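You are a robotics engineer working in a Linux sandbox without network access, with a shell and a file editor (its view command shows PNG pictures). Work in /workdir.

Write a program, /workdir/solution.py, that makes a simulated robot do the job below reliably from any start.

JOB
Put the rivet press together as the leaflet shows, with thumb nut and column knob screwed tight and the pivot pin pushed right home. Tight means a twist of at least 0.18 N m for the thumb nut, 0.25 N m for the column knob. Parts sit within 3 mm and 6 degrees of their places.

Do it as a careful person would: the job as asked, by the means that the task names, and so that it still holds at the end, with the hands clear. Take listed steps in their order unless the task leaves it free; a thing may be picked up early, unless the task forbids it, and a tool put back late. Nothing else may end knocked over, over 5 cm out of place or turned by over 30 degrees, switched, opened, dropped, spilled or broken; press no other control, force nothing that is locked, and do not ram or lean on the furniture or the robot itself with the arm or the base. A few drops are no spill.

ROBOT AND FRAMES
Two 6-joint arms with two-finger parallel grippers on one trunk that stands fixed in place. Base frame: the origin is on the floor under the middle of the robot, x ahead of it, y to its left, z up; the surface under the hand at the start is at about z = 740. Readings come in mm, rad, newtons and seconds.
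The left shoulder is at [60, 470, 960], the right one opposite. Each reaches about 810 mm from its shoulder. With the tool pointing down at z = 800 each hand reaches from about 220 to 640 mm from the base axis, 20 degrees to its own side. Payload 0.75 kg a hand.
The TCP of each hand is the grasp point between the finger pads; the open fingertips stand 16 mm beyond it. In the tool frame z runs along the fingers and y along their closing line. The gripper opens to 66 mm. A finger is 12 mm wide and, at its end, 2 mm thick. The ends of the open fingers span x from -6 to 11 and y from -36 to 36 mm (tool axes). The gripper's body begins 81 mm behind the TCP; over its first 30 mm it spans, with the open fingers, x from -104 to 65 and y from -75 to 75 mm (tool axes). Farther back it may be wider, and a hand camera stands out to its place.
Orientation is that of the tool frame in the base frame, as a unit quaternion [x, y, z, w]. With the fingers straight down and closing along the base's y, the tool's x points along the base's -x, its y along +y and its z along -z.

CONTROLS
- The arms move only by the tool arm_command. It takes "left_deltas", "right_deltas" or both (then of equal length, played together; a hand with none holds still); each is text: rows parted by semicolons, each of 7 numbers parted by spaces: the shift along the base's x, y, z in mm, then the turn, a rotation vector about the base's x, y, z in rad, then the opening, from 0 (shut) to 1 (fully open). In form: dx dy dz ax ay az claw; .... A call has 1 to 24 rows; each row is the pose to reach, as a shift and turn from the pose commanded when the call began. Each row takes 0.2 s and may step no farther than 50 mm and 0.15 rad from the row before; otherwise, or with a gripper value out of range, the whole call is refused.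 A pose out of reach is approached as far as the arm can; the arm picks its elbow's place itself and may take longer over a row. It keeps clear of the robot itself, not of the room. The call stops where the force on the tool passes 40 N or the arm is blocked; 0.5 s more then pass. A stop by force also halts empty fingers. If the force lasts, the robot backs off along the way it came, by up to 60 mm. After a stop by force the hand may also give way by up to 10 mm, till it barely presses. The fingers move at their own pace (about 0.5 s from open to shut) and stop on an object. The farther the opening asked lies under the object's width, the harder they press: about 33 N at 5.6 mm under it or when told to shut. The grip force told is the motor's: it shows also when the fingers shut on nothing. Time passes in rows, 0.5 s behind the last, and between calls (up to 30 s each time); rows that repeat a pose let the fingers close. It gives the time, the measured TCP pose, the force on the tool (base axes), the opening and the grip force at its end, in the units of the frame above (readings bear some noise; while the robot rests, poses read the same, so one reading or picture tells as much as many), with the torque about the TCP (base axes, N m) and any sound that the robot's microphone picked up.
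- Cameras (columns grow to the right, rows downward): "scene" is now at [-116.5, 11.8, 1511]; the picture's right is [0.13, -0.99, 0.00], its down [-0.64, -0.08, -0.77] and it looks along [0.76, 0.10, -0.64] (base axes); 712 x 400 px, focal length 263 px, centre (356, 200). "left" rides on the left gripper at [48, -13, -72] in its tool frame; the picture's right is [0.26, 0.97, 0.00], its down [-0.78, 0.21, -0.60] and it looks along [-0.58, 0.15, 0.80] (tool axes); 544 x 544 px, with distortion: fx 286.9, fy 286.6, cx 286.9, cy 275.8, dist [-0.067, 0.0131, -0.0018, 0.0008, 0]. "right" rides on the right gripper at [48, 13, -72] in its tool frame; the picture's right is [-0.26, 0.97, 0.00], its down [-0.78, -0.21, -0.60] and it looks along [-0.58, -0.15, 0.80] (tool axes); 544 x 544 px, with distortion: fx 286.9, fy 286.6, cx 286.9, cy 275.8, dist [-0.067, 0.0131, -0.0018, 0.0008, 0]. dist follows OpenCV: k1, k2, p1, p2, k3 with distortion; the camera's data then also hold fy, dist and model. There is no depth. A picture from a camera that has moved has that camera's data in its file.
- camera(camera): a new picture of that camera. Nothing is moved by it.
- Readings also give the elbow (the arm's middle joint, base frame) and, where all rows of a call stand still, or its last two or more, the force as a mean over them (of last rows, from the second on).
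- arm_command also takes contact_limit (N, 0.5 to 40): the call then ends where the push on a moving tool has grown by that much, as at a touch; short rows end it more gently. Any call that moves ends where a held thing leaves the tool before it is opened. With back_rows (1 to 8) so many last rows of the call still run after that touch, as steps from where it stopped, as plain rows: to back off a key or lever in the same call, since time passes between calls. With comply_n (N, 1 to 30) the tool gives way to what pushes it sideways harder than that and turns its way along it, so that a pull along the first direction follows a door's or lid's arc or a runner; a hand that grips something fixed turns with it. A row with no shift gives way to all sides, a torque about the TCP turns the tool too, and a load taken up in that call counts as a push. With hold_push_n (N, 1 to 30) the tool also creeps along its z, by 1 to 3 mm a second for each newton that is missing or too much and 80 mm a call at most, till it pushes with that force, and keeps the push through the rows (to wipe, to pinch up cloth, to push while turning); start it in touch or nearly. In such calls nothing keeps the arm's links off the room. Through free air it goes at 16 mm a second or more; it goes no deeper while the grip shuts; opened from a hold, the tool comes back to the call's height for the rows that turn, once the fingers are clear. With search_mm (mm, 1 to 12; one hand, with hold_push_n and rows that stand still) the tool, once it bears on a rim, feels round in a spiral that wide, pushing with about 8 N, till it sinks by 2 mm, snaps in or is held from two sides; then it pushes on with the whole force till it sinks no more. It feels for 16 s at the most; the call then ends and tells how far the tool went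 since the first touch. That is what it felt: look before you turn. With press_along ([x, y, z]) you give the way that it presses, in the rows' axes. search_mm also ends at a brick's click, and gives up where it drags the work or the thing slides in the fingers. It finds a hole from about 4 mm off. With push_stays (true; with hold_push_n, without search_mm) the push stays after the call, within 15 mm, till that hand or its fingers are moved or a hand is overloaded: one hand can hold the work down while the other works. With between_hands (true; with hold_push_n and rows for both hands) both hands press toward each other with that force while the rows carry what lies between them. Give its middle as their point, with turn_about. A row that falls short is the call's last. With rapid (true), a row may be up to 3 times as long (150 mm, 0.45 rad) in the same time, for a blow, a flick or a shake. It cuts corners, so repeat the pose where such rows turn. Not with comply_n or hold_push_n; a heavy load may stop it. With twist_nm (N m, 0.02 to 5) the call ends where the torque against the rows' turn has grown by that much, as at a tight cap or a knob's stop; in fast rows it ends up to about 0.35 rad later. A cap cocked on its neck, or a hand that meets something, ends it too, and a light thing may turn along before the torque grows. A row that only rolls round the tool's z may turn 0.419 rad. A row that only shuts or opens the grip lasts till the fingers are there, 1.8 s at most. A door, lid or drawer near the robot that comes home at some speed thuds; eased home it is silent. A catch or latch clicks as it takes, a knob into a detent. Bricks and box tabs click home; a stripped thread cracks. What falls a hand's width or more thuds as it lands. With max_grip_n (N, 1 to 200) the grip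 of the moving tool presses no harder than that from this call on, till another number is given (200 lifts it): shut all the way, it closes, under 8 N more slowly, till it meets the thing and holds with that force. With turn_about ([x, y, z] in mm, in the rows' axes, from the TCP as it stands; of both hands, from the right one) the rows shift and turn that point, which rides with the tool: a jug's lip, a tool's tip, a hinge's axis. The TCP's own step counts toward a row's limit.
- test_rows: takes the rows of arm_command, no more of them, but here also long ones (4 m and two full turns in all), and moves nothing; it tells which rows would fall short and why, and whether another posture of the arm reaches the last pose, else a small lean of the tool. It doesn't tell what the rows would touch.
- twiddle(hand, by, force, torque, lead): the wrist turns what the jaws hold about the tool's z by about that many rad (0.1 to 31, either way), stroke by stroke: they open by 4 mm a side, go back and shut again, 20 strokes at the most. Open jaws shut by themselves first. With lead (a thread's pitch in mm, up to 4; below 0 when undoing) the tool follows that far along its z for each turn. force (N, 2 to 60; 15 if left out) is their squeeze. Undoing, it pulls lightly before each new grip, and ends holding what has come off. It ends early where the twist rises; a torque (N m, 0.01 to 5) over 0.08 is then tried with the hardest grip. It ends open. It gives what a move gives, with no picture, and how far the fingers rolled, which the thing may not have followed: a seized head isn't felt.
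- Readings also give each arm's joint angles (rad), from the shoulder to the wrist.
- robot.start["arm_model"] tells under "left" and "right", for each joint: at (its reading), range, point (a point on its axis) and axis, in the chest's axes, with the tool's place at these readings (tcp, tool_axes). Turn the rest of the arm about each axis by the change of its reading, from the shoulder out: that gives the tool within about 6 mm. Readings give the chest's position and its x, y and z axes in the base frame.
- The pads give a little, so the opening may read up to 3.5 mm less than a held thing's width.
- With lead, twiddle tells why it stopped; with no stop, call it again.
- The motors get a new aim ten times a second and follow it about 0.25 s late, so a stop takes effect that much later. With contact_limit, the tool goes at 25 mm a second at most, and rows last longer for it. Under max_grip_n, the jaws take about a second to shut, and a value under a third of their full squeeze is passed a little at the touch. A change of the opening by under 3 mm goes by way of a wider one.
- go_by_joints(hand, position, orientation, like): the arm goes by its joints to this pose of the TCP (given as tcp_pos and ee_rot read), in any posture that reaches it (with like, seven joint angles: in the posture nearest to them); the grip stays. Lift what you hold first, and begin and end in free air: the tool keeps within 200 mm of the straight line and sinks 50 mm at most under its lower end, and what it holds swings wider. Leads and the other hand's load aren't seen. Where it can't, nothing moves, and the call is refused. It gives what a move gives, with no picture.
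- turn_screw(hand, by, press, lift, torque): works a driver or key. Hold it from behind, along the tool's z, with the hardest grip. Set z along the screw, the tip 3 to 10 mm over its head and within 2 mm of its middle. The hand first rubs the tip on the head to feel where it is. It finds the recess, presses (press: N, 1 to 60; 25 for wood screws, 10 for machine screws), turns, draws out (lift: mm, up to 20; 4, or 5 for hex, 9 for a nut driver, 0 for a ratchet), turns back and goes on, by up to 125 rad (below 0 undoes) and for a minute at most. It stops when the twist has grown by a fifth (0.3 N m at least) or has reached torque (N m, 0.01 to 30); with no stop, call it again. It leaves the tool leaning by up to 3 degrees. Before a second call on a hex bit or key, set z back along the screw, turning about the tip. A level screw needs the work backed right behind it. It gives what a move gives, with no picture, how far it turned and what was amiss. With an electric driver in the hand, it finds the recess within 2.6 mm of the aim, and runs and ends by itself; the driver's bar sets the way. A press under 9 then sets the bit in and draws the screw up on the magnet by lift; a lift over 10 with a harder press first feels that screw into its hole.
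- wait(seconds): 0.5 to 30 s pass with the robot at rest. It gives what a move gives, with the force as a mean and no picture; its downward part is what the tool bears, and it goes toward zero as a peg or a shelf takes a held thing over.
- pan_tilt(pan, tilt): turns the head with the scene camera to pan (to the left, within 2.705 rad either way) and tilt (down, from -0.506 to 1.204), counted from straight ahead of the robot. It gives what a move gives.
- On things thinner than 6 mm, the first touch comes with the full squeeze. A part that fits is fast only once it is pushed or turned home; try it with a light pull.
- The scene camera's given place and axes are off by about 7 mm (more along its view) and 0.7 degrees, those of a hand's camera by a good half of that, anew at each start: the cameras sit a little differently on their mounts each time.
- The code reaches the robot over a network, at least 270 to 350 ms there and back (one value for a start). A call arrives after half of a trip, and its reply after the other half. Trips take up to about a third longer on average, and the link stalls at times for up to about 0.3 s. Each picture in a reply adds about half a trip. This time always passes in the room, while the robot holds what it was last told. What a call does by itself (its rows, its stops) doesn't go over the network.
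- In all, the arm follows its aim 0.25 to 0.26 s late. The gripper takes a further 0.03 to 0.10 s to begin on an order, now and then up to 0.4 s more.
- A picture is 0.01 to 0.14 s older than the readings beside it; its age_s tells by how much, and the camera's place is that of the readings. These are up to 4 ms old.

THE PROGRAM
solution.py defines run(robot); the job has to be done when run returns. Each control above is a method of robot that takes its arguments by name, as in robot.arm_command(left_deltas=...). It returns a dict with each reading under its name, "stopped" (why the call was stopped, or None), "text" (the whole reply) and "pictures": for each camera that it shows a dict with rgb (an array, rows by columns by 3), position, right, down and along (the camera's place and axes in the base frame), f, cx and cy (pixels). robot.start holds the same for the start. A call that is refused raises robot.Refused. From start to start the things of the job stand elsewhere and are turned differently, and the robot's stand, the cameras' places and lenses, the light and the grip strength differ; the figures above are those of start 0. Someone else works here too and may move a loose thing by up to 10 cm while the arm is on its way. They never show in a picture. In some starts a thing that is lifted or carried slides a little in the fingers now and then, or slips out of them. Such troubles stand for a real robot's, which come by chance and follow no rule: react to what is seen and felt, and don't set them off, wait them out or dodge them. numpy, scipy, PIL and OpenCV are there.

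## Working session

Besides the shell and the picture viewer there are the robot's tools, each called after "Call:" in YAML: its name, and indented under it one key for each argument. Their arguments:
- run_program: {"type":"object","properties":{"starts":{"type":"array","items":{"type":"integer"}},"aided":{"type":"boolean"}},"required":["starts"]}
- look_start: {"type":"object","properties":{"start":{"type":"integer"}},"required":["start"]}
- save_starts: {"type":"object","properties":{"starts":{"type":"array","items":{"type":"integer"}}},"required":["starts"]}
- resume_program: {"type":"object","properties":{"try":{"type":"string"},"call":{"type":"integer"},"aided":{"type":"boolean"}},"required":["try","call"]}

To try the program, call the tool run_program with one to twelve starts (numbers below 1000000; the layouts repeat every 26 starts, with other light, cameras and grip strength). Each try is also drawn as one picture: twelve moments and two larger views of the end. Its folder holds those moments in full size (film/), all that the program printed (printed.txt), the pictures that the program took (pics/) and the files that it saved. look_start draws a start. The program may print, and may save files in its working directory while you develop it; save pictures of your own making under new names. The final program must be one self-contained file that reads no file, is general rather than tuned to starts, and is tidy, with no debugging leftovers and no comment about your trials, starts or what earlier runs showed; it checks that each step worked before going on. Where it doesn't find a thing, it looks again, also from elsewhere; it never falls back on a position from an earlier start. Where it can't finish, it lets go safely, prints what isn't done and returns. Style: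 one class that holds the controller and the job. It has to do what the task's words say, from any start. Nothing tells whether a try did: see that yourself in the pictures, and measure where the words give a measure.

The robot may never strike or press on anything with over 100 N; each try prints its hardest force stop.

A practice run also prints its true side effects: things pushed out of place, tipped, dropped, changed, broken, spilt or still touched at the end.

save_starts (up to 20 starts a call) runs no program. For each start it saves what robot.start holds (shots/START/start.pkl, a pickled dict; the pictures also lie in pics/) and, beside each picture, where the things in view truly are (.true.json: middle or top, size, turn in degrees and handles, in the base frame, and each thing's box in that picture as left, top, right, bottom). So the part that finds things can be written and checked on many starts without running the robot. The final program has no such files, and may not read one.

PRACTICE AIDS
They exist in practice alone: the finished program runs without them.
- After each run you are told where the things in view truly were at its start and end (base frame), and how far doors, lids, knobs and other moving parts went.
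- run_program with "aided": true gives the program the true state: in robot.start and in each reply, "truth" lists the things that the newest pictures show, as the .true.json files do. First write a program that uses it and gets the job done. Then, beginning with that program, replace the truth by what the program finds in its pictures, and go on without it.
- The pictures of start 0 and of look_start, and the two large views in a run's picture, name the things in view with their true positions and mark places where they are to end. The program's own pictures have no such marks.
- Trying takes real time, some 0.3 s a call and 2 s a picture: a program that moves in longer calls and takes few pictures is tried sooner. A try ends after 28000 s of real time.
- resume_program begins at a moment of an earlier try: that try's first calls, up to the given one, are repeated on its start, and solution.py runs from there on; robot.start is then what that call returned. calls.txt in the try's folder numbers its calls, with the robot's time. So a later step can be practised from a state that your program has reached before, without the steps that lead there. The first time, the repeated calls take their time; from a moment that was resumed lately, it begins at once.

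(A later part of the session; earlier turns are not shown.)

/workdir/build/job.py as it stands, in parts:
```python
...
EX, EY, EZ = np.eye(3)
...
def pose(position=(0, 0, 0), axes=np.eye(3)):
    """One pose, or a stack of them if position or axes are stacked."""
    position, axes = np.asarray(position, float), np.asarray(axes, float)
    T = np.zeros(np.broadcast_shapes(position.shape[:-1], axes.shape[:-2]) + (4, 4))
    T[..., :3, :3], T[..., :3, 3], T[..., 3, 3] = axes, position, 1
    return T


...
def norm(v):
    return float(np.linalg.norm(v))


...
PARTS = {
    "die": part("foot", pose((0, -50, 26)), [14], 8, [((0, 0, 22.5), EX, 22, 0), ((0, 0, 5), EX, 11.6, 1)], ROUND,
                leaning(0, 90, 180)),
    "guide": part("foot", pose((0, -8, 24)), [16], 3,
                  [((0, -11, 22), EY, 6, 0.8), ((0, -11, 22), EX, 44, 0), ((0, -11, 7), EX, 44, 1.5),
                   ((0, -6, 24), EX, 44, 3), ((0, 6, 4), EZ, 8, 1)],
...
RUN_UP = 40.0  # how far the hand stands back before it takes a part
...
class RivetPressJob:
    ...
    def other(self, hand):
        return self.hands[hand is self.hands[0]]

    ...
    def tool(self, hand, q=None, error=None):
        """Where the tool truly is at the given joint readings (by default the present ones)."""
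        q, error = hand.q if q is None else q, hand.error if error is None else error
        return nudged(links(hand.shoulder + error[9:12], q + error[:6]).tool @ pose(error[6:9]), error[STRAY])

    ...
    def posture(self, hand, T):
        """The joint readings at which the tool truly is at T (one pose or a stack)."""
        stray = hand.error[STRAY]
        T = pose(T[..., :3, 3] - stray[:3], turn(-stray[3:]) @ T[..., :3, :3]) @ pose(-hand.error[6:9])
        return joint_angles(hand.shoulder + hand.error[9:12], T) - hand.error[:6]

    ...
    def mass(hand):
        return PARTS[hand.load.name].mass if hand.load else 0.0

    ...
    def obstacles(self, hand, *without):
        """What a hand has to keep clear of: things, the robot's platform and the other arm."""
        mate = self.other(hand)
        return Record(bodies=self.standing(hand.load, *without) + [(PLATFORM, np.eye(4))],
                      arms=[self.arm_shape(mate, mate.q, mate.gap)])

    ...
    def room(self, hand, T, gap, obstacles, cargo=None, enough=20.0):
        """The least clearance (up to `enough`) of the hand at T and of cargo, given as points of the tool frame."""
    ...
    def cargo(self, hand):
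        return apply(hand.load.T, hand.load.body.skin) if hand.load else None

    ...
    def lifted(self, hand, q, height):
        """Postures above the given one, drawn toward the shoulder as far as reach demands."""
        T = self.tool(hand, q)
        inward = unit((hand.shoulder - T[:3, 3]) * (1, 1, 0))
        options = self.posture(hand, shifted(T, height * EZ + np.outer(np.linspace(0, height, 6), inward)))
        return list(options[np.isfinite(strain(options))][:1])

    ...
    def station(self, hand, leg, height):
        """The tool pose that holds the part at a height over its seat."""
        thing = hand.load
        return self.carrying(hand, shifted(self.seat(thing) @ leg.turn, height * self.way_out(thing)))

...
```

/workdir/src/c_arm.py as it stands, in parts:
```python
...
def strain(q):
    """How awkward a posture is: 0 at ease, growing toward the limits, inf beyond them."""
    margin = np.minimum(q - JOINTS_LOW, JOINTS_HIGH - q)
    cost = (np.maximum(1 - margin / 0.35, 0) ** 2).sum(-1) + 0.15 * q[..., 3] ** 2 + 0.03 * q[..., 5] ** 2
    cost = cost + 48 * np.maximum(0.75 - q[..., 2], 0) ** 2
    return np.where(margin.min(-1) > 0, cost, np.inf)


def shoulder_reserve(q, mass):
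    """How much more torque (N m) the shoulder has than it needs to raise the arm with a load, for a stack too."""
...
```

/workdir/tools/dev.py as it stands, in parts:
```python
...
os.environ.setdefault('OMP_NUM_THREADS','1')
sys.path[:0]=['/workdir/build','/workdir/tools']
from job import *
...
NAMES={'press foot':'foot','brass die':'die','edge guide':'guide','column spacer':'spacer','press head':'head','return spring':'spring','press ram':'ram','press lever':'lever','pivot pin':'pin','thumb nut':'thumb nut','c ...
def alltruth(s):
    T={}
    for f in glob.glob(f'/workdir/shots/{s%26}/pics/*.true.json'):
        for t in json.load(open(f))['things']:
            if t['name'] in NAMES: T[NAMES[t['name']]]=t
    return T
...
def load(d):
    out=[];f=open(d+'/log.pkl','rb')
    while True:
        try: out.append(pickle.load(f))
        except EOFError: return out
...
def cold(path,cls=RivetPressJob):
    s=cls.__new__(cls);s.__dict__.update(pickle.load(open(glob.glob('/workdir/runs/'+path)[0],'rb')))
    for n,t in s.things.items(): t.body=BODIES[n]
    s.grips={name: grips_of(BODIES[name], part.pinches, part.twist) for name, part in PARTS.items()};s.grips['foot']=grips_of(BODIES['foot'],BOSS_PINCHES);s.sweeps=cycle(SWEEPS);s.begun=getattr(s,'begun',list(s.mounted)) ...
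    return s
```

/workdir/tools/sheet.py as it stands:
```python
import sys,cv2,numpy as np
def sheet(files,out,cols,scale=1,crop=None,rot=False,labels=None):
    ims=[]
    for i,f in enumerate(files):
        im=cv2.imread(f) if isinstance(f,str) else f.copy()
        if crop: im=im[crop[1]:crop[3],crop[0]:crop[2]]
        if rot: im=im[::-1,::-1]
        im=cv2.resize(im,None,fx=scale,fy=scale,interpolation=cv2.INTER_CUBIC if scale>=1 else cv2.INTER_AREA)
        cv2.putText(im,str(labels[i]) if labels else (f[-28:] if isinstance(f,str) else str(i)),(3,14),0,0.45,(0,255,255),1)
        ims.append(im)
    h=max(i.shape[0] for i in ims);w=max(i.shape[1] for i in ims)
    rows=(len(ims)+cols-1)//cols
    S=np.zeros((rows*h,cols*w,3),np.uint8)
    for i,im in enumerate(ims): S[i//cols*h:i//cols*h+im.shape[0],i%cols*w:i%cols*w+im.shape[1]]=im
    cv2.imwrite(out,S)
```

```bash
cd /workdir; cat src/e_find.py
```

```text
from d_parts import *


# ---------------------------------------------------------------- finding things

# Each paint's lightness, redness, blueness and amount of detail, set against the table's: means and spreads.
PAINTS = {
    "table": [(0, 0, 0, 0), (0.14, 0.03, 0.04, 0.4)], "board": [(-0.06, -0.2, 0.28, 0.1), (0.14, 0.03, 0.03, 0.5)],
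    "wood": [(-0.15, 0, -0.04, 1.6), (0.37, 0.07, 0.1, 0.6)], "paper": [(0.1, -0.08, 0.12, 1.2), (0.45, 0.12, 0.05, 0.9)],
    "teal": [(-0.45, -0.6, 0.23, 0.8), (0.35, 0.16, 0.05, 0.7)], "red": [(-0.4, 0.7, 0.21, 1.2), (0.25, 0.2, 0.06, 0.6)],
    "orange": [(-0.2, 0.32, -0.33, 1.4), (0.3, 0.08, 0.18, 0.7)], "brass": [(-0.1, 0, -0.35, 1.9), (0.38, 0.09, 0.17, 0.4)],
    "black": [(-0.65, -0.18, 0.26, 1.3), (0.4, 0.06, 0.06, 0.8)], "steel": [(0, -0.12, 0.17, 1.5), (0.4, 0.08, 0.1, 0.8)]}
# The space over the table in which things are sought, as a grid of cells.
CELL, CORNER, CELLS = 4.0, np.array([190.0, -520.0, TABLE + 2]), (170, 280, 34)
PROBES = 70
# From where each hand surveys its half of the table: x, outward y, z, and yaw and pitch in degrees.
SURVEY = [(400, 400, 990, 25, -5), (400, 410, 960, -30, 15), (420, 480, 1010, -90, 0), (550, 460, 960, -90, 15),
          (450, 260, 1010, -90, 30), (400, 130, 960, -20, -20), (400, 110, 960, 0, 15), (550, 210, 1010, 90, 30)]
SWEEPS = [(0, 0, 0, 0, 0), (-25, -45, 30, -12, -8), (20, 30, 10, 12, 5)]  # each sweep shifts them in its own way
# Rounds of a search: the merit that is enough, how many places and turns are tried, and whether tipped poses are.
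ROUNDS = [(0.8, 1, 2, False), (0.73, 3, 2, False), (0.66, 2, 8, False), (0.66, 7, 1, False), (0.58, 3, 2, True)]


def paint_numbers(body):
    return np.array([list(PAINTS).index(piece.paint or "table") for piece in body.pieces])


def tints(view):
    """Lightness, redness, blueness and amount of detail of a picture at half its size, as logarithms."""
    red, green, blue = np.log(cv2.GaussianBlur(np.float32(view.rgb), (0, 0), 0.7)[::2, ::2] + 8).transpose(2, 0, 1)
    detail = cv2.GaussianBlur(np.sqrt(view.tensor[..., 0] + view.tensor[..., 2]), (0, 0), 2.0)[::2, ::2]
    return np.dstack([(red + green + blue) / 3, red - green, blue - green, np.log(detail + 2)])


def backdrop(view, standing):
    """The paint and the point that each pixel of the half-size picture would show, were nothing else there."""
    height, width = view.clear.shape
    eye, rays = view.T[:3, 3], rays_of(view, np.mgrid[:height:2, :width:2][::-1].transpose(1, 2, 0))
    depth, paint = (TABLE - eye[2]) / np.minimum(rays[..., 2], -0.01), np.zeros(rays.shape[:2], int)
    for body, T in standing:
        near = np.nonzero(np.linalg.norm(cross(unit(rays), apply(T, body.middle) - eye), axis=2) < body.radius)
        hit, owner = first_hit(body, apply(inverse(T), eye), rays[near] @ T[:3, :3])
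        front = tuple(index[hit < depth[near]] for index in near)
        paint[front], depth[front] = paint_numbers(body)[owner[hit < depth[near]]], hit[hit < depth[near]]
    return paint, eye + rays * depth[..., None]


def table_tint(views):
    """The commonest tint in the middle of the table."""
    samples = []
    for view in views:
        x, y, _ = backdrop(view, [])[1].transpose(2, 0, 1)
        samples.append(tints(view)[view.clear[::2, ::2] & (x > 220) & (x < 690) & (np.abs(y) < 450)][::7])
    samples = np.vstack(samples)
    return np.median(samples[np.abs(samples - np.median(samples, 0))[:, 1:3].max(1) < 0.08], 0)


def paint_volume(views, standing):
    """For each paint and cell, how far (-1 to 1) the pictures speak for that paint, not for the known backdrop."""
    total = np.zeros((CELLS[2], CELLS[0], CELLS[1], len(PAINTS)), np.float32)
    for view in views:
        tint = tints(view) - view.hand.table_tint.astype(np.float32)
        misfit = np.dstack([(((tint - mean) / spread) ** 2).sum(2) / 2 + np.log(spread).sum()
                            for mean, spread in np.float32(list(PAINTS.values()))]).clip(max=3)
        paint, points = backdrop(view, standing)
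        evidence = np.tanh((np.take_along_axis(misfit, paint[..., None], 2) - misfit) / 4)
        evidence[..., 0] = 1
        nearness = np.minimum(380 / np.linalg.norm(points - view.T[:3, 3], axis=2), 1) ** 3
        evidence *= (nearness * view.clear[::2, ::2])[..., None]
        K = np.array([[view.f[0], 0, view.centre[0]], [0, view.f[1], view.centre[1]], [0, 0, 2]]) @ view.T[:3, :3].T
        for level, layer in enumerate(total):
            corner = CORNER + level * CELL * EZ
            warp = K @ np.c_[CELL * EY, CELL * EX, corner - view.T[:3, 3]]
            layer += cv2.warpPerspective(evidence * (points[..., 2:] < corner[2] + 2), warp, CELLS[1::-1],
                                         flags=cv2.INTER_LINEAR | cv2.WARP_INVERSE_MAP)
    return np.ascontiguousarray((100 * total / (total[..., :1] + 0.7)).transpose(3, 0, 1, 2), np.int16)


def probes(body):
    """Points in and around a body, with the paint of the nearest piece; those inside come first."""
    around = 6 + 0.05 * body.radius
    points = body.middle + np.random.default_rng(0).uniform(-1, 1, (60000, 3)) * (body.bounds.half + 2 * around)
    distances = np.array([piece_distance(p, points) if p.paint else np.full(len(points), np.inf) for p in body.pieces])
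    inside = np.flatnonzero(distances.min(0) < 0)[:PROBES]
    outside = np.flatnonzero(np.abs(distances.min(0) - 1.5 * around) < around / 2)[:PROBES]
    chosen = np.r_[inside, outside]
    return Record(points=points[chosen], paint=paint_numbers(body)[distances.argmin(0)[chosen]])


def paint_scores(volume, probe, T, lifts):
    """How well the paints fit a body turned and raised like T, for each lift (in cells) and each column of cells."""
    sums = np.zeros((2, lifts) + CELLS[:2], np.int16)
    steps = np.rint((apply(T, probe.points) - 2 * EZ) / CELL).astype(int)
    for i, ((x, y, z), paint) in enumerate(zip(steps, probe.paint)):
        if 0 <= z <= CELLS[2] - lifts:
            source = volume[paint, z:z + lifts, max(x, 0):CELLS[0] + min(x, 0), max(y, 0):CELLS[1] + min(y, 0)]
            sums[i // PROBES, :, max(-x, 0):CELLS[0] - max(x, 0), max(-y, 0):CELLS[1] - max(y, 0)] += source
    return sums[0] - sums[1] // 2


def paint_score(volume, probe, T):
    """How well (up to about 1) the paints fit a body at T."""
    x, y, z = np.clip(np.rint((apply(T, probe.points) - CORNER) / CELL).astype(int), (0, 0, -1), np.add(CELLS, -1)).T
    return float((volume[probe.paint, z, x, y] * (z >= 0)) @ np.repeat([1, -0.5], PROBES)) / (100 * PROBES)


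def likely_poses(volume, body, probe, rests, lifts, places, count):
    """At each of the places where the paints stand out most, the best few unlike turns of each way to rest."""
    maps = [np.array([paint_scores(volume, probe, T, lifts).max(0) for T in turns]) for turns in rests]
    best = np.max([scores.max(0) for scores in maps], 0)
    reach = int((body.radius + 25) / CELL)
    best -= cv2.dilate(best, cv2.circle(np.zeros((2 * reach + 1,) * 2, np.uint8), (reach, reach), reach, 1)) // 2
    for _ in range(places):
        x, y = np.unravel_index(best.argmax(), best.shape)
        best[max(x - 9, 0):x + 10, max(y - 9, 0):y + 10] = -9999
        x, y = max(x - 3, 0), max(y - 3, 0)
        for turns, scores in zip(rests, maps):
            near = scores[:, x:x + 7, y:y + 7].copy()
            for _ in range(min(len(turns), count)):
                k, dx, dy = np.unravel_index(near.argmax(), near.shape)
                near[np.abs(turns[:, :3, :3] - turns[k, :3, :3]).max((1, 2)) < 0.6] = -9999
                yield shifted(turns[k], CORNER - 2 * EZ + CELL * np.c_[np.tile((x + dx, y + dy), (lifts, 1)), :lifts])


def air_under(body, T, others):
    """How far a body at T is from touching the table or another thing."""
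    skin = apply(T, body.skin)
    return max(min([skin[:, 2].min() - TABLE] + [body_distance(*other, skin, 30).min() for other in others]), 0)


def rests_of(name, tipped):
    """The ways in which a thing may lie on the table, each at all turns; if `tipped`, also leaning on something."""
    body, yaws = BODIES[name], np.arange(24) * 15 * DEG
    if name not in PARTS:
        return [resting(body, EZ, yaws if name != "leaflet" else np.arange(-3, 4) * 5 * DEG)]
    ups = list(PARTS[name].rests)
    if tipped:
        ups += [aligning(EZ, up) @ turn(25 * DEG * axis) @ EZ for up in ups for axis in (EX, -EX, EY, -EY)]
    return [resting(body, up, yaws[:1] if len(PARTS[name].twins) > 20 and abs(up[2]) > 0.99 else yaws) for up in ups]


def overlap(body, T, other, place):
    """The share of a body's surface that lies inside another body or right at it."""
    return (body_distance(other, place, apply(T, body.skin), 1) < -1).mean()


def telling_views(views, body, T, others, count):
    """The views that show most of a body."""
    def worth(view):
        points = apply(T, body.point[::len(body.point) // 30 + 1])
        pixels, depth = project(view, points)
        shown = in_sight(view, pixels, depth)
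        shown[shown] = in_the_open(view.T[:3, 3], points[shown], others, view.screens)
        return shown.mean() ** 2 / max(norm(points.mean(0) - view.T[:3, 3]), 250)

    return sorted(views, key=worth, reverse=True)[:count]
```

```bash
cd /workdir; python3 - <<'EOF'
import sys;sys.path[:0]=['/workdir/tools']
from dev import *
P=[(n,k,t['centre'][0],t['centre'][1]) for n in range(26) for k,t in alltruth(n).items() if k in PARTS]
for key,rev in((2,0),(2,1),(3,0),(3,1)): print(sorted(P,key=lambda p:p[key],reverse=rev)[:6])
print([ (n,alltruth(n)['die']['centre'][:2]) for n in range(26)])
import glob
for d in sorted(glob.glob('runs/04[456]_*')):
    try: L=load(d)
    except Exception as e: continue
    last={};o=[]
    for i,(n,k,r) in enumerate(L):
        for t in r.get('truth',[]):
            nm=NAMES.get(t['name'])
            if nm in PARTS:
                if nm in last and last[nm]['centre'][2]<800 and t['centre'][2]<800 and norm(np.subtract(t['centre'],last[nm]['centre']))>25 and min(r['left_finger_gap'] if 'left_finger_gap' in r else 0,r.get('right_finger_gap',0))>30 and max(r.get('left_grasp_force',0),r.get('right_grasp_force',0))<5 and i<450: o.append((i,nm,last[nm]['centre'],last[nm]['tilt'],t['centre'],t['tilt']))
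                last[nm]=t
    if o: print(d,o[:2])
EOF
```

```text
[(14, 'head', 324.0, -111.0), (20, 'head', 324.0, -19.0), (23, 'spacer', 325.0, 256.0), (22, 'spacer', 326.0, 252.0), (17, 'ram', 336.0, -214.0), (11, 'spring', 342.0, -141.0)]
[(23, 'head', 757.0, -341.0), (0, 'spring', 715.0, -203.0), (3, 'spacer', 700.0, 259.0), (17, 'spacer', 700.0, 402.0), (13, 'ram', 699.0, -351.0), (15, 'spring', 698.0, -222.0)]
[(18, 'head', 626.0, -452.0), (8, 'lever', 535.0, -404.0), (2, 'lever', 543.0, -395.0), (7, 'lever', 537.0, -395.0), (23, 'spring', 500.0, -395.0), (1, 'ram', 633.0, -380.0)]
[(24, 'die', 433.0, 545.0), (20, 'spacer', 385.0, 537.0), (15, 'die', 549.0, 514.0), (4, 'spacer', 626.0, 500.0), (20, 'die', 636.0, 491.0), (6, 'guide', 474.0, 483.0)]
[(0, [551.0, 183.0]), (1, [450.0, 354.0]), (2, [493.0, 76.0]), (3, [397.0, 121.0]), (4, [560.0, 354.0]), (5, [684.0, 323.0]), (6, [440.0, 40.0]), (7, [400.0, -53.0]), (8, [458.0, 339.0]), (9, [528.0, 136.0]), (10, [408.0, 409.0]), (11, [387.0, 441.0]), (12, [601.0, 90.0]), (13, [541.0, 138.0]), (14, [527.0, 461.0]), (15, [549.0, 514.0]), (16, [344.0, 105.0]), (17, [427.0, 65.0]), (18, [524.0, 346.0]), (19, [547.0, 144.0]), (20, [636.0, 491.0]), (21, [428.0, 394.0]), (22, [377.0, 12.0]), (23, [463.0, 99.0]), (24, [433.0, 545.0]), (25, [401.0, -115.0])]
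runs/045_start52 [(171, 'die', [551.0, 183.0, 763.0], 0, [518.0, 247.0, 760.0], 76)]
runs/045_start57 [(358, 'die', [345.0, 274.0, 754.0], 0, [377.0, 343.0, 751.0], 91)]
runs/045_start62 [(86, 'die', [408.0, 409.0, 754.0], 0, [389.0, 478.0, 751.0], 89)]
runs/046_start68 [(58, 'guide', [379.0, 226.0, 756.0], 0, [375.0, 296.0, 756.0], 0)]
runs/046_start69 [(207, 'die', [323.0, 274.0, 754.0], 0, [326.0, 208.0, 751.0], 92)]
runs/046_start76 [(303, 'die', [433.0, 545.0, 754.0], 0, [416.0, 624.0, 751.0], 91)]
```

```bash
cd /workdir; awk '$1>=255 && $1<=285' runs/046_start65/out.txt | grep -v CHECK | cut -c1-200; echo; awk '$1>=325 && $1<=331' runs/046_start70/out.txt | grep -v "look\|CHECK" | cut -c1-200;  echo; awk '$1>=270 && $1<=275' runs/046_start71/out.txt | grep -v "look\|CHECK" | cut -c1-200
```

```text
 255   546 look l [0.0 0.0 -0.0 | -0.0 0.0 -0.0] foot:0.68/0.6 guide:0.78/0.2 head:0.68/0.5 thumbn:0.71/0.3 die:0.76/0.9 spring:0.43/0.4
 256   546 look r [0.6 -0.1 0.7 | 0.1 0.1 -0.1] foot:0.73/1.5 guide:0.86/2.0 thumbn:0.74/1.4 die:0.63/2.6 head:0.82/1.6 ramboa:0.76/1.9 spring:0.81/1.0
 256   546 SEATED thumb nut [-0.1 -0.4 0.9 | -0.1 0.3 -0.0] [331.0, -140.0] z[772.0, 808.0] y97.0 t0
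 256   546 PLAN spacer 7.2 ['l w36 ->(370,-78) up0 tilt40']
 256   546 PICK spacer l w36 ->(370,-78) up0 tilt40 [385.0, 141.0] z[740.0, 776.0] y172.0 t90
 260   564 look l [0.3 0.8 -0.3 | 0.2 0.2 0.1] dieboa:0.61/1.4 spacer:0.35/1.6 knob:0.64/2.2
 262   567 look l [-0.1 0.0 -0.8 | 0.0 0.2 0.1] !spacer:0.22/1.9 dieboa:0.63/4.4 head:0.90/3.0 knob:0.77/4.2
 266   575 look l [-0.1 0.2 0.4 | 0.0 -0.1 0.0] dieboa:0.72/1.1 spacer:0.63/1.2 head:0.74/1.4
 266   575 gap 35.3 inhand [0.2 -0.5 -0.2 | -1.1 -0.4 0.6] F [ 1.4 -3.5 -3.6]
 266   575 SETBACK there is no clear way for the left hand @ ['advance', 'install', 'mount', 'hover', 'travel']
 266   575 UNLOAD spacer 141.0
 269   584 look l [-0.0 -0.0 -0.0 | -0.0 0.0 -0.0] spacer:0.58/0.7
 271   586 look l [-0.0 -0.0 0.0 | -0.0 0.0 -0.0] spacer:0.70/0.2
 277   595 look l [-0.2 -0.0 -0.4 | -0.0 -0.1 0.0] spacer:0.67/1.2
 277   595 PUT spacer [0.0 0.1 1.3 | 0.1 0.6 -0.2] [345.0, 274.0] z[740.0, 804.0] y-31.0 t0
 279   602 PLAN spacer 3.5 ['l w36 ->(370,-77) up0 tilt30']
 279   602 PICK spacer l w36 ->(370,-77) up0 tilt30 [345.0, 274.0] z[740.0, 804.0] y-31.0 t0
 279   602 cpu route 6s
 279   602 SETBACK there is no clear way for the left hand @ ['advance', 'install', 'pick', 'take_hold', 'travel']
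 279   602 PLAN spacer 3.8 ['l w36 ->(370,-77) up0 tilt30']
 279   602 PICK spacer l w36 ->(370,-77) up0 tilt30 [345.0, 274.0] z[740.0, 804.0] y-31.0 t0
 279   602 cpu route 5s
 279   602 SETBACK there is no clear way for the left hand @ ['advance', 'install', 'pick', 'take_hold', 'travel']
 279   602 PLAN spacer 3.9 ['l w36 ->(370,-77) up0 tilt30']
 279   602 PICK spacer l w36 ->(370,-77) up0 tilt30 [345.0, 274.0] z[740.0, 804.0] y-31.0 t0
 281   619 look l [-1.5 0.4 -0.5 | -0.2 0.3 0.2] spacer:0.66/1.6 dieboa:0.68/1.8
 283   622 look l [-0.4 0.2 -0.1 | 0.0 -0.0 0.0] spacer:0.68/1.4

 325   717 stroke (0, 1.2) True q6 0.6 h 0.7 off [ 0.4 -0.1 -0.4] 0 [ 0.4 -0.1 -0.4] true 772.0
 328   719 SEATED thumb nut [0.9 -0.2 0.3 | 0.3 -0.6 0.4] [339.0, -146.0] z[772.0, 808.0] y-58.0 t0
 328   719 PLAN spacer 3.5 ['l w36 ->(366,-79) up0 tilt30']
 328   719 PICK spacer l w36 ->(366,-79) up0 tilt30 [454.0, 114.0] z[749.0, 813.0] y22.0 t0
 329   725 cpu route 5s
 329   725 SETBACK there is no clear way for the left hand @ ['advance', 'install', 'pick', 'take_hold', 'travel']
 330   736 PLAN spacer 3.7 ['l w36 ->(366,-79) up0 tilt30']
 330   736 PICK spacer l w36 ->(366,-79) up0 tilt30 [454.0, 114.0] z[749.0, 813.0] y22.0 t0

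 271   574 SEATED thumb nut [-0.1 0.0 0.6 | -0.3 0.1 -0.1] [327.0, -146.0] z[772.0, 808.0] y113.0 t0
 271   574 PLAN spacer 3.4 ['l w36 ->(370,-80) up0 tilt30']
 271   574 PICK spacer l w36 ->(370,-80) up0 tilt30 [627.0, 296.0] z[749.0, 813.0] y-59.0 t0
 272   580 cpu route 7s
 272   580 SETBACK there is no clear way for the left hand @ ['advance', 'install', 'pick', 'take_hold', 'travel']
 273   591 PLAN spacer 3.7 ['l w36 ->(370,-80) up0 tilt30']
 273   591 PICK spacer l w36 ->(370,-80) up0 tilt30 [627.0, 296.0] z[749.0, 813.0] y-59.0 t0
 273   591 cpu route 8s
 273   591 SETBACK there is no clear way for the left hand @ ['advance', 'install', 'pick', 'take_hold', 'travel']
 273   591 PLAN spacer 3.8 ['l w36 ->(370,-80) up0 tilt30']
 273   591 PICK spacer l w36 ->(370,-80) up0 tilt30 [627.0, 296.0] z[749.0, 813.0] y-59.0 t0
```

```bash
cd /workdir; cat > /tmp/r1.py <<'EOF'
import sys;sys.path[:0]=['/workdir/tools']
from dev import *
np.set_printoptions(precision=2)
def why(j,h,T):
    g=j.posture(h,T);ob=j.obstacles(h);gap=max(h.gap,h.opening)
    print(' start',h.q,'room %.1f'%j.room(h,j.tool(h),gap,ob,j.cargo(h)),'res %.1f'%shoulder_reserve(h.q,j.mass(h)))
    print(' goal ',g,'room %.1f'%j.room(h,T,gap,ob,j.cargo(h)),'strain %.1f'%strain(g),'res %.1f'%shoulder_reserve(g,j.mass(h)),T[:3,3],T[:3,2])
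    for hh in (50,110,190): print('  lifted',hh,[(q,round(j.room(h,j.tool(h,q),gap,ob,j.cargo(h)),1)) for q in j.lifted(h,g,hh)])
    print(' other',j.other(h).q,j.tool(j.other(h))[:3,3])
for cp in('046_start71/cp_sb272.pkl','046_start70/cp_sb329.pkl','046_start65/cp_sb279.pkl'):
    j=cold(cp);l=j.leg;th=j.things['spacer'];print(cp);why(j,l.hand,th.T@l.grip@pose(-RUN_UP*EZ))
j=cold('046_start65/cp_sb266.pkl');l=j.leg;why(j,l.hand,j.station(l.hand,l,92+25))
EOF
python3 /tmp/r1.py
```

```text
046_start71/cp_sb272.pkl
 start [-1.09  0.4   1.7  -0.19  0.56  0.54] room 20.0 res 4.8
 goal  [-0.13  0.76  1.34 -0.6   0.78  1.24] room 7.0 strain 0.1 res 3.5 [619.19 323.5  811.88] [ 0.27 -0.43 -0.86]
  lifted 50 [(array([-0.13,  0.68,  1.31, -0.54,  0.87,  1.16]), 20.0)]
  lifted 110 [(array([-0.13,  0.61,  1.23, -0.49,  1.01,  1.07]), 20.0)]
  lifted 190 [(array([-0.13,  0.56,  1.04, -0.44,  1.22,  0.96]), 20.0)]
 other [ 0.27 -0.44  2.12 -0.06  1.24 -0.02] [ 328.29 -400.27 1035.48]
046_start70/cp_sb329.pkl
 start [-1.48  0.61  1.37  0.58  0.79 -1.28] room 20.0 res 3.8
 goal  [-1.    0.69  1.48  0.7   0.89 -1.78] room 7.0 strain 0.2 res 4.0 [425.21 108.86 811.97] [ 0.46  0.19 -0.87]
  lifted 50 [(array([-1.  ,  0.6 ,  1.45,  0.66,  0.99, -1.7 ]), 20.0)]
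  lifted 110 [(array([-1.  ,  0.52,  1.38,  0.61,  1.12, -1.61]), 20.0)]
  lifted 190 [(array([-1.  ,  0.46,  1.21,  0.58,  1.32, -1.48]), 20.0)]
 other [ 0.27 -0.43  2.12 -0.03  1.18  0.04] [ 328.64 -398.19 1033.71]
046_start65/cp_sb279.pkl
 start [-0.29 -0.43  2.12  0.07  1.19 -0.01] room 20.0 res 9.3
 goal  [-0.28  0.41  2.07 -0.59  0.93  2.31] room 7.0 strain 0.2 res 6.4 [356.93 295.56 803.62] [-0.26 -0.43 -0.86]
  lifted 50 [(array([-0.28,  0.29,  2.05, -0.53,  1.05,  2.21]), 20.0)]
  lifted 110 [(array([-0.28,  0.16,  1.99, -0.48,  1.21,  2.1 ]), 20.0)]
  lifted 190 [(array([-0.28,  0.05,  1.84, -0.45,  1.43,  1.97]), 20.0)]
 other [ 0.24 -0.44  2.12  0.03  1.21 -0.02] [ 327.96 -402.74 1031.82]
 start [-1.06  0.54  2.06  1.74  0.66 -2.4 ] room 20.0 res 4.7
 goal  [-1.06  0.6   1.36 -0.06  0.5  -2.95] room 11.1 strain inf res 2.6 [366.3  -68.61 904.8 ] [ 0.27 -0.57 -0.78]
  lifted 50 []
  lifted 110 []
  lifted 190 []
 other [ 0.24 -0.44  2.12  0.03  1.21 -0.02] [ 327.43 -402.73 1032.43]
```

```bash
cd /workdir; python3 -c "
import pickle
s=pickle.load(open('shots/0/start.pkl','rb'));print([j['range'] for j in s['arm_model']['left']['joints']] if 'joints' in s['arm_model']['left'] else s['arm_model']['left'])"; grep -E "FOUND|SURVEY|PLAN|SETB|PUT|SEATED" runs/046_start67/out.txt | cut -c1-150 | head -24; echo; awk '$1<=52' runs/046_start69/out.txt | grep -v CHECK | cut -c1-180; echo; awk '$1>=770 && $1<=890' runs/046_start74/out.txt | grep -v "CHECK\| look" | cut -c1-180
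```

```text
{'at': [0.91298, 0.33144, 0.0, 1.3446, 0.0, 1.48126, 0.91036], 'range': [[-3.05433, 3.05433], [-1.81514, 1.22173], [0.0, 0.0], [0.03491, 3.10669], [-3.05433, 3.05433], [-1.8326, 2.19911], [-3.05433, 3.05433]], 'point': [[60.0, 470.0, -48.0], [60.0, 470.0, 0.0], [60.0, 470.0, 0.0], [154.1, 348.2, 264.3], [275.7, 190.8, 243.3], [336.5, 112.1, 232.8], [335.5, 113.4, 128.1]], 'axis': [[0.0, 0.0, -1.0], [0.7914, 0.6114, 0.0], [0.0, 0.0, 0.0], [0.7914, 0.6114, 0.0], [-0.608, 0.787, 0.105], [0.7914, 0.6114, -0.0001], [0.0096, -0.0123, 0.9999]], 'slides': [False, False, False, False, False, False, False], 'tcp': [334.7, 114.6, 33.1], 'tool_axes': [[-1.0, 0.0018, 0.0088], [0.0019, 0.9999, 0.0123], [-0.0088, 0.0123, -0.9999]]}
   2     5 SURVEY ['foot', 'die board', 'ram board', 'die', 'guide', 'thumb nut', 'spacer', 'head', 'knob', 'spring', 'ram', 'lever', 'pin']
  39    85 FOUND die:10 guide:8 thumb:9 space:7 head:7 knob:10 sprin:NONE ram:8 lever:8 pin:6
  73   189 FOUND sprin:NONE
 107   295 FOUND sprin:NONE
 107   295 SETBACK not to be found: spring @ ['advance', 'survey']
 107   295 SURVEY ['spring']
 143   401 FOUND sprin:NONE
 177   506 FOUND sprin:NONE
 211   612 FOUND sprin:9
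 256   721 SURVEY []
 293   803 FOUND 
 293   803 PLAN die 3.2 ['l w22 ->(278,134) up0 tilt0']
 327   868 SEATED die [0.1 -0.6 -0.7 | -0.2 0.3 135.0] [277.0, 130.0] z[766.0, 794.0] y146.0 t0
 327   868 PLAN guide 4.3 ['l w44 ->(319,125) up0 tilt10']
 364   938 SEATED guide [-0.4 0.3 0.4 | 0.3 -0.1 -0.2] [317.0, 121.0] z[764.0, 796.0] y-104.0 t0
 364   938 PLAN thumb nut 2.5 ['l w26 ->(314,84) up0 tilt0']
 440  1113 SEATED thumb nut [0.3 -0.1 0.6 | 0.1 -0.3 0.2] [311.0, 79.0] z[772.0, 808.0] y-75.0 t0
 440  1113 PLAN spacer 2.7 ['l w36 ->(381,110) up0 tilt0']
 484  1195 SEATED spacer [-0.1 0.2 0.5 | -0.2 -0.2 -180.0] [378.0, 106.0] z[764.0, 828.0] y77.0 t0
 484  1195 PLAN head 6.9 ['r w32 ->(295,-75) up0 tilt20', 'l w32 ->(330,123) up0 tilt20']
 505  1236 PUT head [1.0 4.2 0.8 | 0.2 0.2 -0.3] [293.0, -73.0] z[740.0, 827.0] y-151.0 t0
 505  1236 PLAN head 3.2 ['l w32 ->(330,123) up0 tilt10']
 543  1309 SEATED head [-0.3 -0.0 0.3 | -0.0 -1.2 0.1] [326.0, 119.0] z[825.0, 916.0] y-103.0 t2
 543  1309 PLAN knob 5.3 ['l w37 ->(345,350) up0 tilt30', 'l w37 ->(381,111) up0 tilt0']

   0     0 take over left
   1     4 take over right
   2     5 SURVEY ['foot', 'die board', 'ram board', 'die', 'guide', 'thumb nut', 'spacer', 'head', 'knob', 'spring', 'ram', 'lever', 'pin']
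  39    87 cpu identify 3s
  39    87 cpu identify 3s
  39    87 cpu identify 22s
  39    87 FOUND die:2 guide:3 thumb:3 space:5 head:2 knob:4 sprin:1 ram:2 lever:2 pin:2
  39    87 cpu way 4s
  39    87 WAY from (532+42j) cost 12.8 ['l(460,59,-96)', 'l(461,55,-94)', 'l(271,117,-104)', 'l(272,119,-105)'] ['die', 'spring']
  39    87 ASIDE die 2.6 l w22 ->(345,325) up0 tilt0
  39    87 PICK die l w22 ->(345,325) up0 tilt0 [427.0, 65.0] z[740.0, 768.0] y-14.0 t0
  41   122 look l [0.7 -2.5 -1.3 | 0.3 0.1 -0.1] ramboa:0.73/2.0 head:0.79/1.3 lever:0.73/1.8 die:0.89/1.3 foot:0.73/1.4 thumbn:0.72/2.5
  43   125 look l [0.1 0.2 -0.2 | -0.0 0.1 0.0] ramboa:0.74/0.7 die:0.79/1.0 head:0.81/0.8 lever:0.74/0.6 foot:0.59/1.1
  47   132 look l [0.5 -0.6 0.1 | -0.1 -0.2 0.0] ramboa:0.72/1.6 lever:0.71/0.6 die:0.89/0.8 head:0.78/0.9 foot:0.75/1.0
  47   132 gap 20.2 inhand [0.3 -0.3 -1.0 | -0.6 0.0 -0.0] F [-0.4  0.9 -3.5]
  48   134 take over left
  49   135 STOP stopped in row 4 (left hand): the held thing left the tool; the commanded pose is now the measured one
  49   135 SETBACK stopped in row 4 (left hand): the held thing left the tool; the commanded pose is now the measured one @ ['advance', 'bring_foot', 'set_aside', 'put_down', 'trav
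  51   142 SURVEY ['die']

 771  1646     (10.7 [-1.8  1.5 -0. ]) true (881.0, 7) h 13.8 miss [-0.4  0.2 -0. ] turn [-1.7 -4.1 -0.4] F [-3.   2.5  7.7] gap 13.5
 771  1646     pre-rub h 13.8 miss [-0.4  0.2 -0. ] turn [-1.7 -4.1 -0.4] F [-3.   2.5  7.7] gap 13.5
 772  1653     rubbed h 12.3 miss [-0.6  0.8 -0. ] turn [-1.4 -4.   0. ] F [ 0.7 -0.3  4.8] gap 13.5
 776  1656     (7.8 [-1.9  0.7 -0. ]) true (869.0, 11) h 10.0 miss [-0.8 -0.7 -0. ] turn [-1.2 -3.  -1.1] F [-1.   1.3 11.8] gap 13.7
 776  1656     pre-rub h 10.0 miss [-0.8 -0.7 -0. ] turn [-1.2 -3.  -1.1] F [-1.   1.3 11.8] gap 13.7
 777  1664     rubbed h 10.0 miss [-1.  0. -0.] turn [-0.9 -2.9 -0.9] F [-0.2  2.2  6.4] gap 13.8
 780  1666     (8.0 [-1.6 -0.1 -0. ]) true (869.0, 11) h 12.5 miss [ 0.2 -0.2  0. ] turn [-1.2 -6.9 -0.1] F [-6.4  7.1  5.7] gap 13.9
 780  1666     pre-rub h 12.5 miss [ 0.2 -0.2  0. ] turn [-1.2 -6.9 -0.1] F [-6.4  7.1  5.7] gap 13.9
 781  1673     rubbed h 11.9 miss [-0.2  0.4 -0. ] turn [-1.1 -6.6  0.1] F [ 1.5 -1.1  8.7] gap 13.9
 785  1677     (7.5 [-1.7  0.  -0. ]) true (869.0, 12) h 11.9 miss [-0.3 -0.8 -0. ] turn [-1.8 -6.1 -0.5] F [-6.4  6.2  7.4] gap 14.2
 785  1677     pre-rub h 11.9 miss [-0.3 -0.8 -0. ] turn [-1.8 -6.1 -0.5] F [-6.4  6.2  7.4] gap 14.2
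 786  1684     rubbed h 11.6 miss [-0.5 -0.2 -0. ] turn [-1.5 -5.7 -0.7] F [-1.2  2.2  7.1] gap 14.2
 786  1684 feed False
 789  1686     (37.5 [-1.6 -0.6 -0. ]) true (907.0, 10) h 35.4 miss [-2.5 -0.6 -0. ] turn [ 1.  -3.   2.1] F [ 0.5 -1.4 -5.1] gap 13.8
 794  1693     (27.1 [-1.3 -0.6 -0. ]) true (902.0, 7) h 27.3 miss [-1.3 -0.7 -0. ] turn [ 1.1 -0.4 -0.1] F [-3.4  3.3  3. ] gap 13.8
 797  1696     (20.3 [0.3 0.2 0. ]) true (900.0, 4) h 23.6 miss [ 1.5 -0.5  0. ] turn [ 1.6 -5.6 -0.6] F [-6.1  4.4  1.1] gap 13.9
 797  1696     pre-rub h 23.6 miss [ 1.5 -0.5  0. ] turn [ 1.6 -5.6 -0.6] F [-6.1  4.4  1.1] gap 13.9
 798  1703     rubbed h 17.7 miss [ 1.6  0.8 -0. ] turn [ 2.6 -4.8 -0.6] F [-4.7  3.6 -0.6] gap 13.9
 800  1703     (17.7 [ 1.6  0.8 -0. ]) true (884.0, 7) h 22.0 miss [ 2.5 -0.6 -0. ] turn [  2.9 -11.5  -0.9] F [-4.7  3.6 -0.6] gap 13.9
 800  1703 enter 24 True
 805  1711     (8.1 [ 1.4  0.1 -0. ]) true (875.0, 8) h 5.6 miss [1.5 0.6 0. ] turn [ 0.6 -7.9 -2.3] F [ 3.5 -0.2 17.4] gap 13.9
 805  1711     pre-rub h 5.6 miss [1.5 0.6 0. ] turn [ 0.6 -7.9 -2.3] F [ 3.5 -0.2 17.4] gap 13.9
 806  1718     rubbed h 5.2 miss [1.4 0.7 0. ] turn [ 0.8 -7.1 -1.9] F [-1.6  3.4  8.2] gap 13.8
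 809  1721     (0.5 [0.1 0.6 0. ]) true (878.0, 6) h 5.0 miss [1.8 0.  0. ] turn [-0.  -6.7 -2.1] F [-7.6  7.9  6.7] gap 13.8
 809  1721     pre-rub h 5.0 miss [1.8 0.  0. ] turn [-0.  -6.7 -2.1] F [-7.6  7.9  6.7] gap 13.8
 810  1728     rubbed h 3.8 miss [1.  0.7 0. ] turn [ 0.3 -5.6 -2.1] F [-1.   1.7  9.5] gap 13.8
 813  1730     (0.6 [ 0.2 -0.   0. ]) true (879.0, 6) h 5.1 miss [ 3.  -0.2  0. ] turn [-0.6 -6.4 -1.7] F [-5.6  5.3  5.8] gap 13.8
 813  1730     pre-rub h 5.1 miss [ 3.  -0.2  0. ] turn [-0.6 -6.4 -1.7] F [-5.6  5.3  5.8] gap 13.8
 814  1737     rubbed h 3.7 miss [1.7 1.1 0. ] turn [-0.1 -4.8 -1.7] F [-3.   4.9  5.4] gap 13.7
 817  1740     (0.7 [0.5 0.4 0. ]) true (878.0, 6) h 0.4 miss [0.5 0.4 0. ] turn [ 0.1  0.9 -0.4] F [-6.1  6.1  6. ] gap 13.7
 817  1740 feed True
 820  1745 take over left
 823  1746 NOT SEATED lever [2.7 1.8 -2.8 | -0.2 -6.1 -1.5] [234.0, 129.0] z[879.0, 969.0] y-94.0 t6
 823  1746 SETBACK the lever does not sit right @ ['advance', 'install']
 824  1748 take over left
 828  1764 NOT SEATED lever [2.7 1.8 -2.8 | -0.2 -6.1 -1.5] [239.0, 124.0] z[880.0, 969.0] y-90.0 t6
 828  1764 PLAN lever 5.0 ['l w14 ->(241,125) up0 tilt10']
 828  1764 PICK lever l w14 ->(241,125) up0 tilt10 [239.0, 124.0] z[880.0, 969.0] y-90.0 t6
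 836  1778 gap 13.6 inhand [-0.0 0.0 -0.7 | 0.1 0.4 0.1] F [-0.6  0.  -4.7]
 839  1788 watch from [  24.2 -198.3   67.1]
 839  1788 q [-0.9  0.3  1.6 -0.2  1.4 -0.8]
 841  1788     (32.5 [0.  0.7 0. ]) true (921.0, 1) h 31.6 miss [-0.9  1.   0. ] turn [0.5 1.  0. ] F [ 0.5  0.2 -1.4] gap 13.6
 845  1792     (27.4 [-0.5 -0.1 -0. ]) true (917.0, 1) h 27.5 miss [-0.7 -0.4  0. ] turn [0.9 1.2 0.2] F [-1.8  1.6 -1.9] gap 13.6
 846  1796     pre-rub h 23.0 miss [ 0.6 -0.  -0. ] turn [1.4 1.1 0.1] F [-0.8  0.9 -2.1] gap 13.6
 847  1801     rubbed h 18.6 miss [0.2 1.1 0. ] turn [ 2.   1.6 -0.2] F [-2.   1.2 -3.1] gap 13.6
 849  1801     (18.6 [0.2 1.1 0. ]) true (908.0, 2) h 19.0 miss [ 0.6  0.7 -0. ] turn [ 1.9  0.9 -0.2] F [-2.   1.2 -3.1] gap 13.6
 849  1801 enter 24 True
 853  1807     (4.8 [-0.8 -0.1  0. ]) true (888.0, 3) h 6.5 miss [-0.  -0.4 -0. ] turn [-1.1 -3.  -0.1] F [-1.7  1.5  7.9] gap 13.7
 853  1807     pre-rub h 6.5 miss [-0.  -0.4 -0. ] turn [-1.1 -3.  -0.1] F [-1.7  1.5  7.9] gap 13.7
 854  1814     rubbed h 2.6 miss [0.3 0.4 0. ] turn [-0.5 -3.  -0.4] F [ 0.2  0.  -3.6] gap 13.6
 857  1816     (-0.7 [ 0.3 -0.  -0. ]) true (889.0, 0) h 0.4 miss [ 1.1 -0.1 -0. ] turn [-0.2 -1.   0.4] F [-3.2  3.1 -2.9] gap 13.6
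 857  1816 feed True
 862  1822 SEATED lever [0.9 -0.6 -0.6 | 1.0 -0.8 0.4] [236.0, 127.0] z[888.0, 963.0] y-92.0 t1
 862  1822 PLAN pin 6.2 ['r w17 ->(313,146) up90 tilt52']
 862  1822 PICK pin r w17 ->(313,146) up90 tilt52 [474.0, -149.0] z[756.0, 774.0] y-7.0 t90
 872  1844 gap 16.2 inhand [-0.2 1.2 -0.1 | 1.0 0.4 0.0] F [ 3.8  1.  -2. ]
 875  1854 watch from [-133.1   60.7   81.6]
 875  1854 q [ 0.9  0.5  1.6  1.2  0.7 -1.4]
 877  1854     (48.2 [ 0.3 -0.   5.5]) true (897.0, 91) h 47.4 miss [ 0.5 -0.   5.9] turn [ 1.3 -0.1 -0. ] F [-1.6 -2.7 -0.1] gap 16.2
 882  1860     (41.6 [ 0.6 -0.  -2.1]) true (888.0, 92) h 41.4 miss [ 0.6 -0.  -2.4] turn [ 2.3  0.2 -0.2] F [-2.6 -2.6  0.5] gap 16.2
 883  1864     pre-rub h 36.8 miss [-1.7  0.1 -0.6] turn [ 2.8 -0.1 -0.6] F [-0.8 -3.1  0.5] gap 16.2
 884  1869     rubbed h 34.8 miss [-5.5  0.3 -1.3] turn [ 3.  -0.8 -0.2] F [ 0.5 -4.4 -1.2] gap 16.2
 886  1869     (34.8 [-5.5  0.3 -1.3]) true (889.0, 91) h 37.7 miss [-5.7  0.5 -2.8] turn [ 1.8 -0.9  2.6] F [ 0.5 -4.4 -1.2] gap 16.2
 886  1869     pre-rub h 37.7 miss [-5.7  0.5 -2.8] turn [ 1.8 -0.9  2.6] F [ 0.5 -4.4 -1.2] gap 16.2
 887  1877     rubbed h 36.6 miss [ 0.8 -0.1  1.6] turn [ 2.8 -2.4  2.6] F [ 0.6 -7.2 -0.5] gap 16.3
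 889  1877     (36.6 [ 0.8 -0.1  1.6]) true (889.0, 84) h 36.7 miss [ 0.7 -0.1 -0.3] turn [ 0.7 -2.2  3.1] F [ 0.6 -7.2 -0.5] gap 16.3
 889  1877 enter 38 False
```

```bash
cd /workdir; awk '$1>=715 && $1<=771' runs/046_start74/out.txt | grep -v "CHECK\| look" | cut -c1-180; cat tools/show.py; python3 tools/show.py 046_start74 a lever 110 2 2 775 776 784 785
```

```text
 717  1542     (6.7 [ 0.2 -0.4  0. ]) true (887.0, 3) h 7.2 miss [0.5 0.3 0. ] turn [-1.  -0.3  0.5] F [-2.7  4.8 10.7] gap 13.4
 717  1542     pre-rub h 7.2 miss [0.5 0.3 0. ] turn [-1.  -0.3  0.5] F [-2.7  4.8 10.7] gap 13.4
 718  1549     rubbed h 7.2 miss [0.3 0.2 0. ] turn [-0.9 -0.1  0.9] F [-1.2  1.4  7.2] gap 13.4
 721  1551     (7.2 [ 0.2 -0.3  0. ]) true (887.0, 3) h 7.7 miss [0.6 0.5 0. ] turn [-0.6 -0.3  0.5] F [-4.4  5.8  9.2] gap 13.4
 721  1551     pre-rub h 7.7 miss [0.6 0.5 0. ] turn [-0.6 -0.3  0.5] F [-4.4  5.8  9.2] gap 13.4
 722  1558     rubbed h 7.7 miss [0.6 0.5 0. ] turn [-0.6 -0.1  0.9] F [-0.9  2.5  5.1] gap 13.4
 725  1560     (7.5 [0.6 0.4 0. ]) true (887.0, 3) h 7.9 miss [0.6 0.5 0. ] turn [-0.6 -0.2  0.5] F [-1.2  4.   9.8] gap 13.4
 725  1560     pre-rub h 7.9 miss [0.6 0.5 0. ] turn [-0.6 -0.2  0.5] F [-1.2  4.   9.8] gap 13.4
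 726  1567     rubbed h 7.8 miss [0.4 0.5 0. ] turn [-0.7  0.   0.8] F [0.4 1.1 8.8] gap 13.4
 726  1567 feed False
 729  1570     (27.3 [-0.4  0.8 -0. ]) true (908.0, 4) h 27.6 miss [-0.3  0.4 -0. ] turn [ 0.  -0.4  1.1] F [-0.5  0.4 -4.8] gap 13.4
 733  1574     (25.8 [0.4 0.3 0. ]) true (906.0, 4) h 25.7 miss [ 0.6 -0.1  0. ] turn [ 0.1 -0.6  1.1] F [-2.3  2.8 -3.1] gap 13.4
 734  1577     pre-rub h 25.5 miss [ 0.5 -0.1  0. ] turn [ 0.1 -0.6  1.1] F [ 1.1  0.2 -1.6] gap 13.4
 735  1583     rubbed h 22.1 miss [-0.5  0.3 -0. ] turn [ 0.6 -0.3  1.2] F [ 0.4 -0.1 -0.1] gap 13.4
 737  1583     (22.1 [-0.5  0.3 -0. ]) true (903.0, 5) h 22.0 miss [-0.7  0.3 -0. ] turn [ 0.1 -0.3  1.4] F [ 0.4 -0.1 -0.1] gap 13.4
 737  1583 enter 24 True
 741  1588     (16.9 [ 1.2 -0.5  0. ]) true (897.0, 4) h 17.5 miss [1.6 0.2 0. ] turn [-0.4 -1.6  1.2] F [-0.2  3.2  3.3] gap 13.4
 741  1588     pre-rub h 17.5 miss [1.6 0.2 0. ] turn [-0.4 -1.6  1.2] F [-0.2  3.2  3.3] gap 13.4
 742  1595     rubbed h 15.7 miss [0.8 0.6 0. ] turn [-0.3 -1.2  1.3] F [-1.4  3.  -3.7] gap 13.4
 745  1597     (13.6 [0.8 0.5 0. ]) true (894.0, 4) h 14.5 miss [1.6 0.2 0. ] turn [-0.4 -2.1  1. ] F [-3.8  4.9  1.5] gap 13.5
 745  1597     pre-rub h 14.5 miss [1.6 0.2 0. ] turn [-0.4 -2.1  1. ] F [-3.8  4.9  1.5] gap 13.5
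 746  1604     rubbed h 14.2 miss [1.3 0.4 0. ] turn [-0.4 -1.8  1.4] F [-1.8  4.4  0.4] gap 13.4
 749  1606     (13.4 [1.3 0.1 0. ]) true (894.0, 4) h 14.3 miss [1.8 0.1 0. ] turn [-0.7 -1.5  0.9] F [-3.4  5.4  3.7] gap 13.5
 749  1606     pre-rub h 14.3 miss [1.8 0.1 0. ] turn [-0.7 -1.5  0.9] F [-3.4  5.4  3.7] gap 13.5
 750  1613     rubbed h 13.0 miss [1.7 0.6 0. ] turn [-0.5 -1.2  1.3] F [0.6 1.3 0.3] gap 13.5
 753  1614     (10.6 [1.6 0.6 0. ]) true (886.0, 5) h 12.4 miss [2.3 0.2 0. ] turn [-0.7 -3.4  0.7] F [-2.4  4.4  0.7] gap 13.5
 753  1614     pre-rub h 12.4 miss [2.3 0.2 0. ] turn [-0.7 -3.4  0.7] F [-2.4  4.4  0.7] gap 13.5
 754  1622     rubbed h 11.2 miss [2.  0.5 0. ] turn [-0.5 -2.9  1. ] F [ 0.7  0.8 -0.4] gap 13.5
 754  1622 feed False
 757  1624     (32.4 [ 1.5 -0.2  0. ]) true (903.0, 12) h 30.9 miss [ 1.2 -0.1  0. ] turn [ 1.6 -0.4  2.7] F [ 0.  -0.1 -4.9] gap 13.5
 762  1630     (31.5 [-0.7 -0.2 -0. ]) true (903.0, 12) h 30.8 miss [-1.1  0.1 -0. ] turn [0.8 1.3 0.6] F [ 0.5 -0.2  0.3] gap 13.4
 763  1633     pre-rub h 24.7 miss [-1.   0.3 -0. ] turn [1.3 1.6 0.7] F [-1.4  2.9  1.5] gap 13.5
 764  1639     rubbed h 21.6 miss [-0.8  0.4 -0. ] turn [1.6 1.8 1.2] F [-2.   1.9  1.6] gap 13.5
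 766  1639     (21.6 [-0.8  0.4 -0. ]) true (898.0, 8) h 21.1 miss [-0.6  0.3 -0. ] turn [0.7 1.6 0.9] F [-2.   1.9  1.6] gap 13.5
 766  1639 enter 24 True
 771  1646     (10.7 [-1.8  1.5 -0. ]) true (881.0, 7) h 13.8 miss [-0.4  0.2 -0. ] turn [-1.7 -4.1 -0.4] F [-3.   2.5  7.7] gap 13.5
 771  1646     pre-rub h 13.8 miss [-0.4  0.2 -0. ] turn [-1.7 -4.1 -0.4] F [-3.   2.5  7.7] gap 13.5
import sys;sys.path[:0]=['/workdir/tools']
from dev import *
# show.py rundir out thing half scale cols n1 n2 ...   (thing '-' = whole picture; prefix '+' = no overlay)
run,out,thing,half,scale,cols=sys.argv[1:7];ims=[];labs=[]
plain=thing.startswith('+');thing=thing.lstrip('+').replace('_',' ')
for n in sys.argv[7:]:
    v=loadview(glob.glob(f'/workdir/runs/{run}*/views/{int(n):04d}.pkl')[0]);th=v.d['things']
    c=apply(th[thing],BODIES[thing].middle) if thing in th else None
    ims.append(overlay(v,[] if plain else [(BODIES[k],T) for k,T in th.items()],float(scale),c,int(half)));labs.append(n+v.d['hand'][0])
sheet(ims,'/workdir/v/'+out+'.png',int(cols),labels=labs)
```

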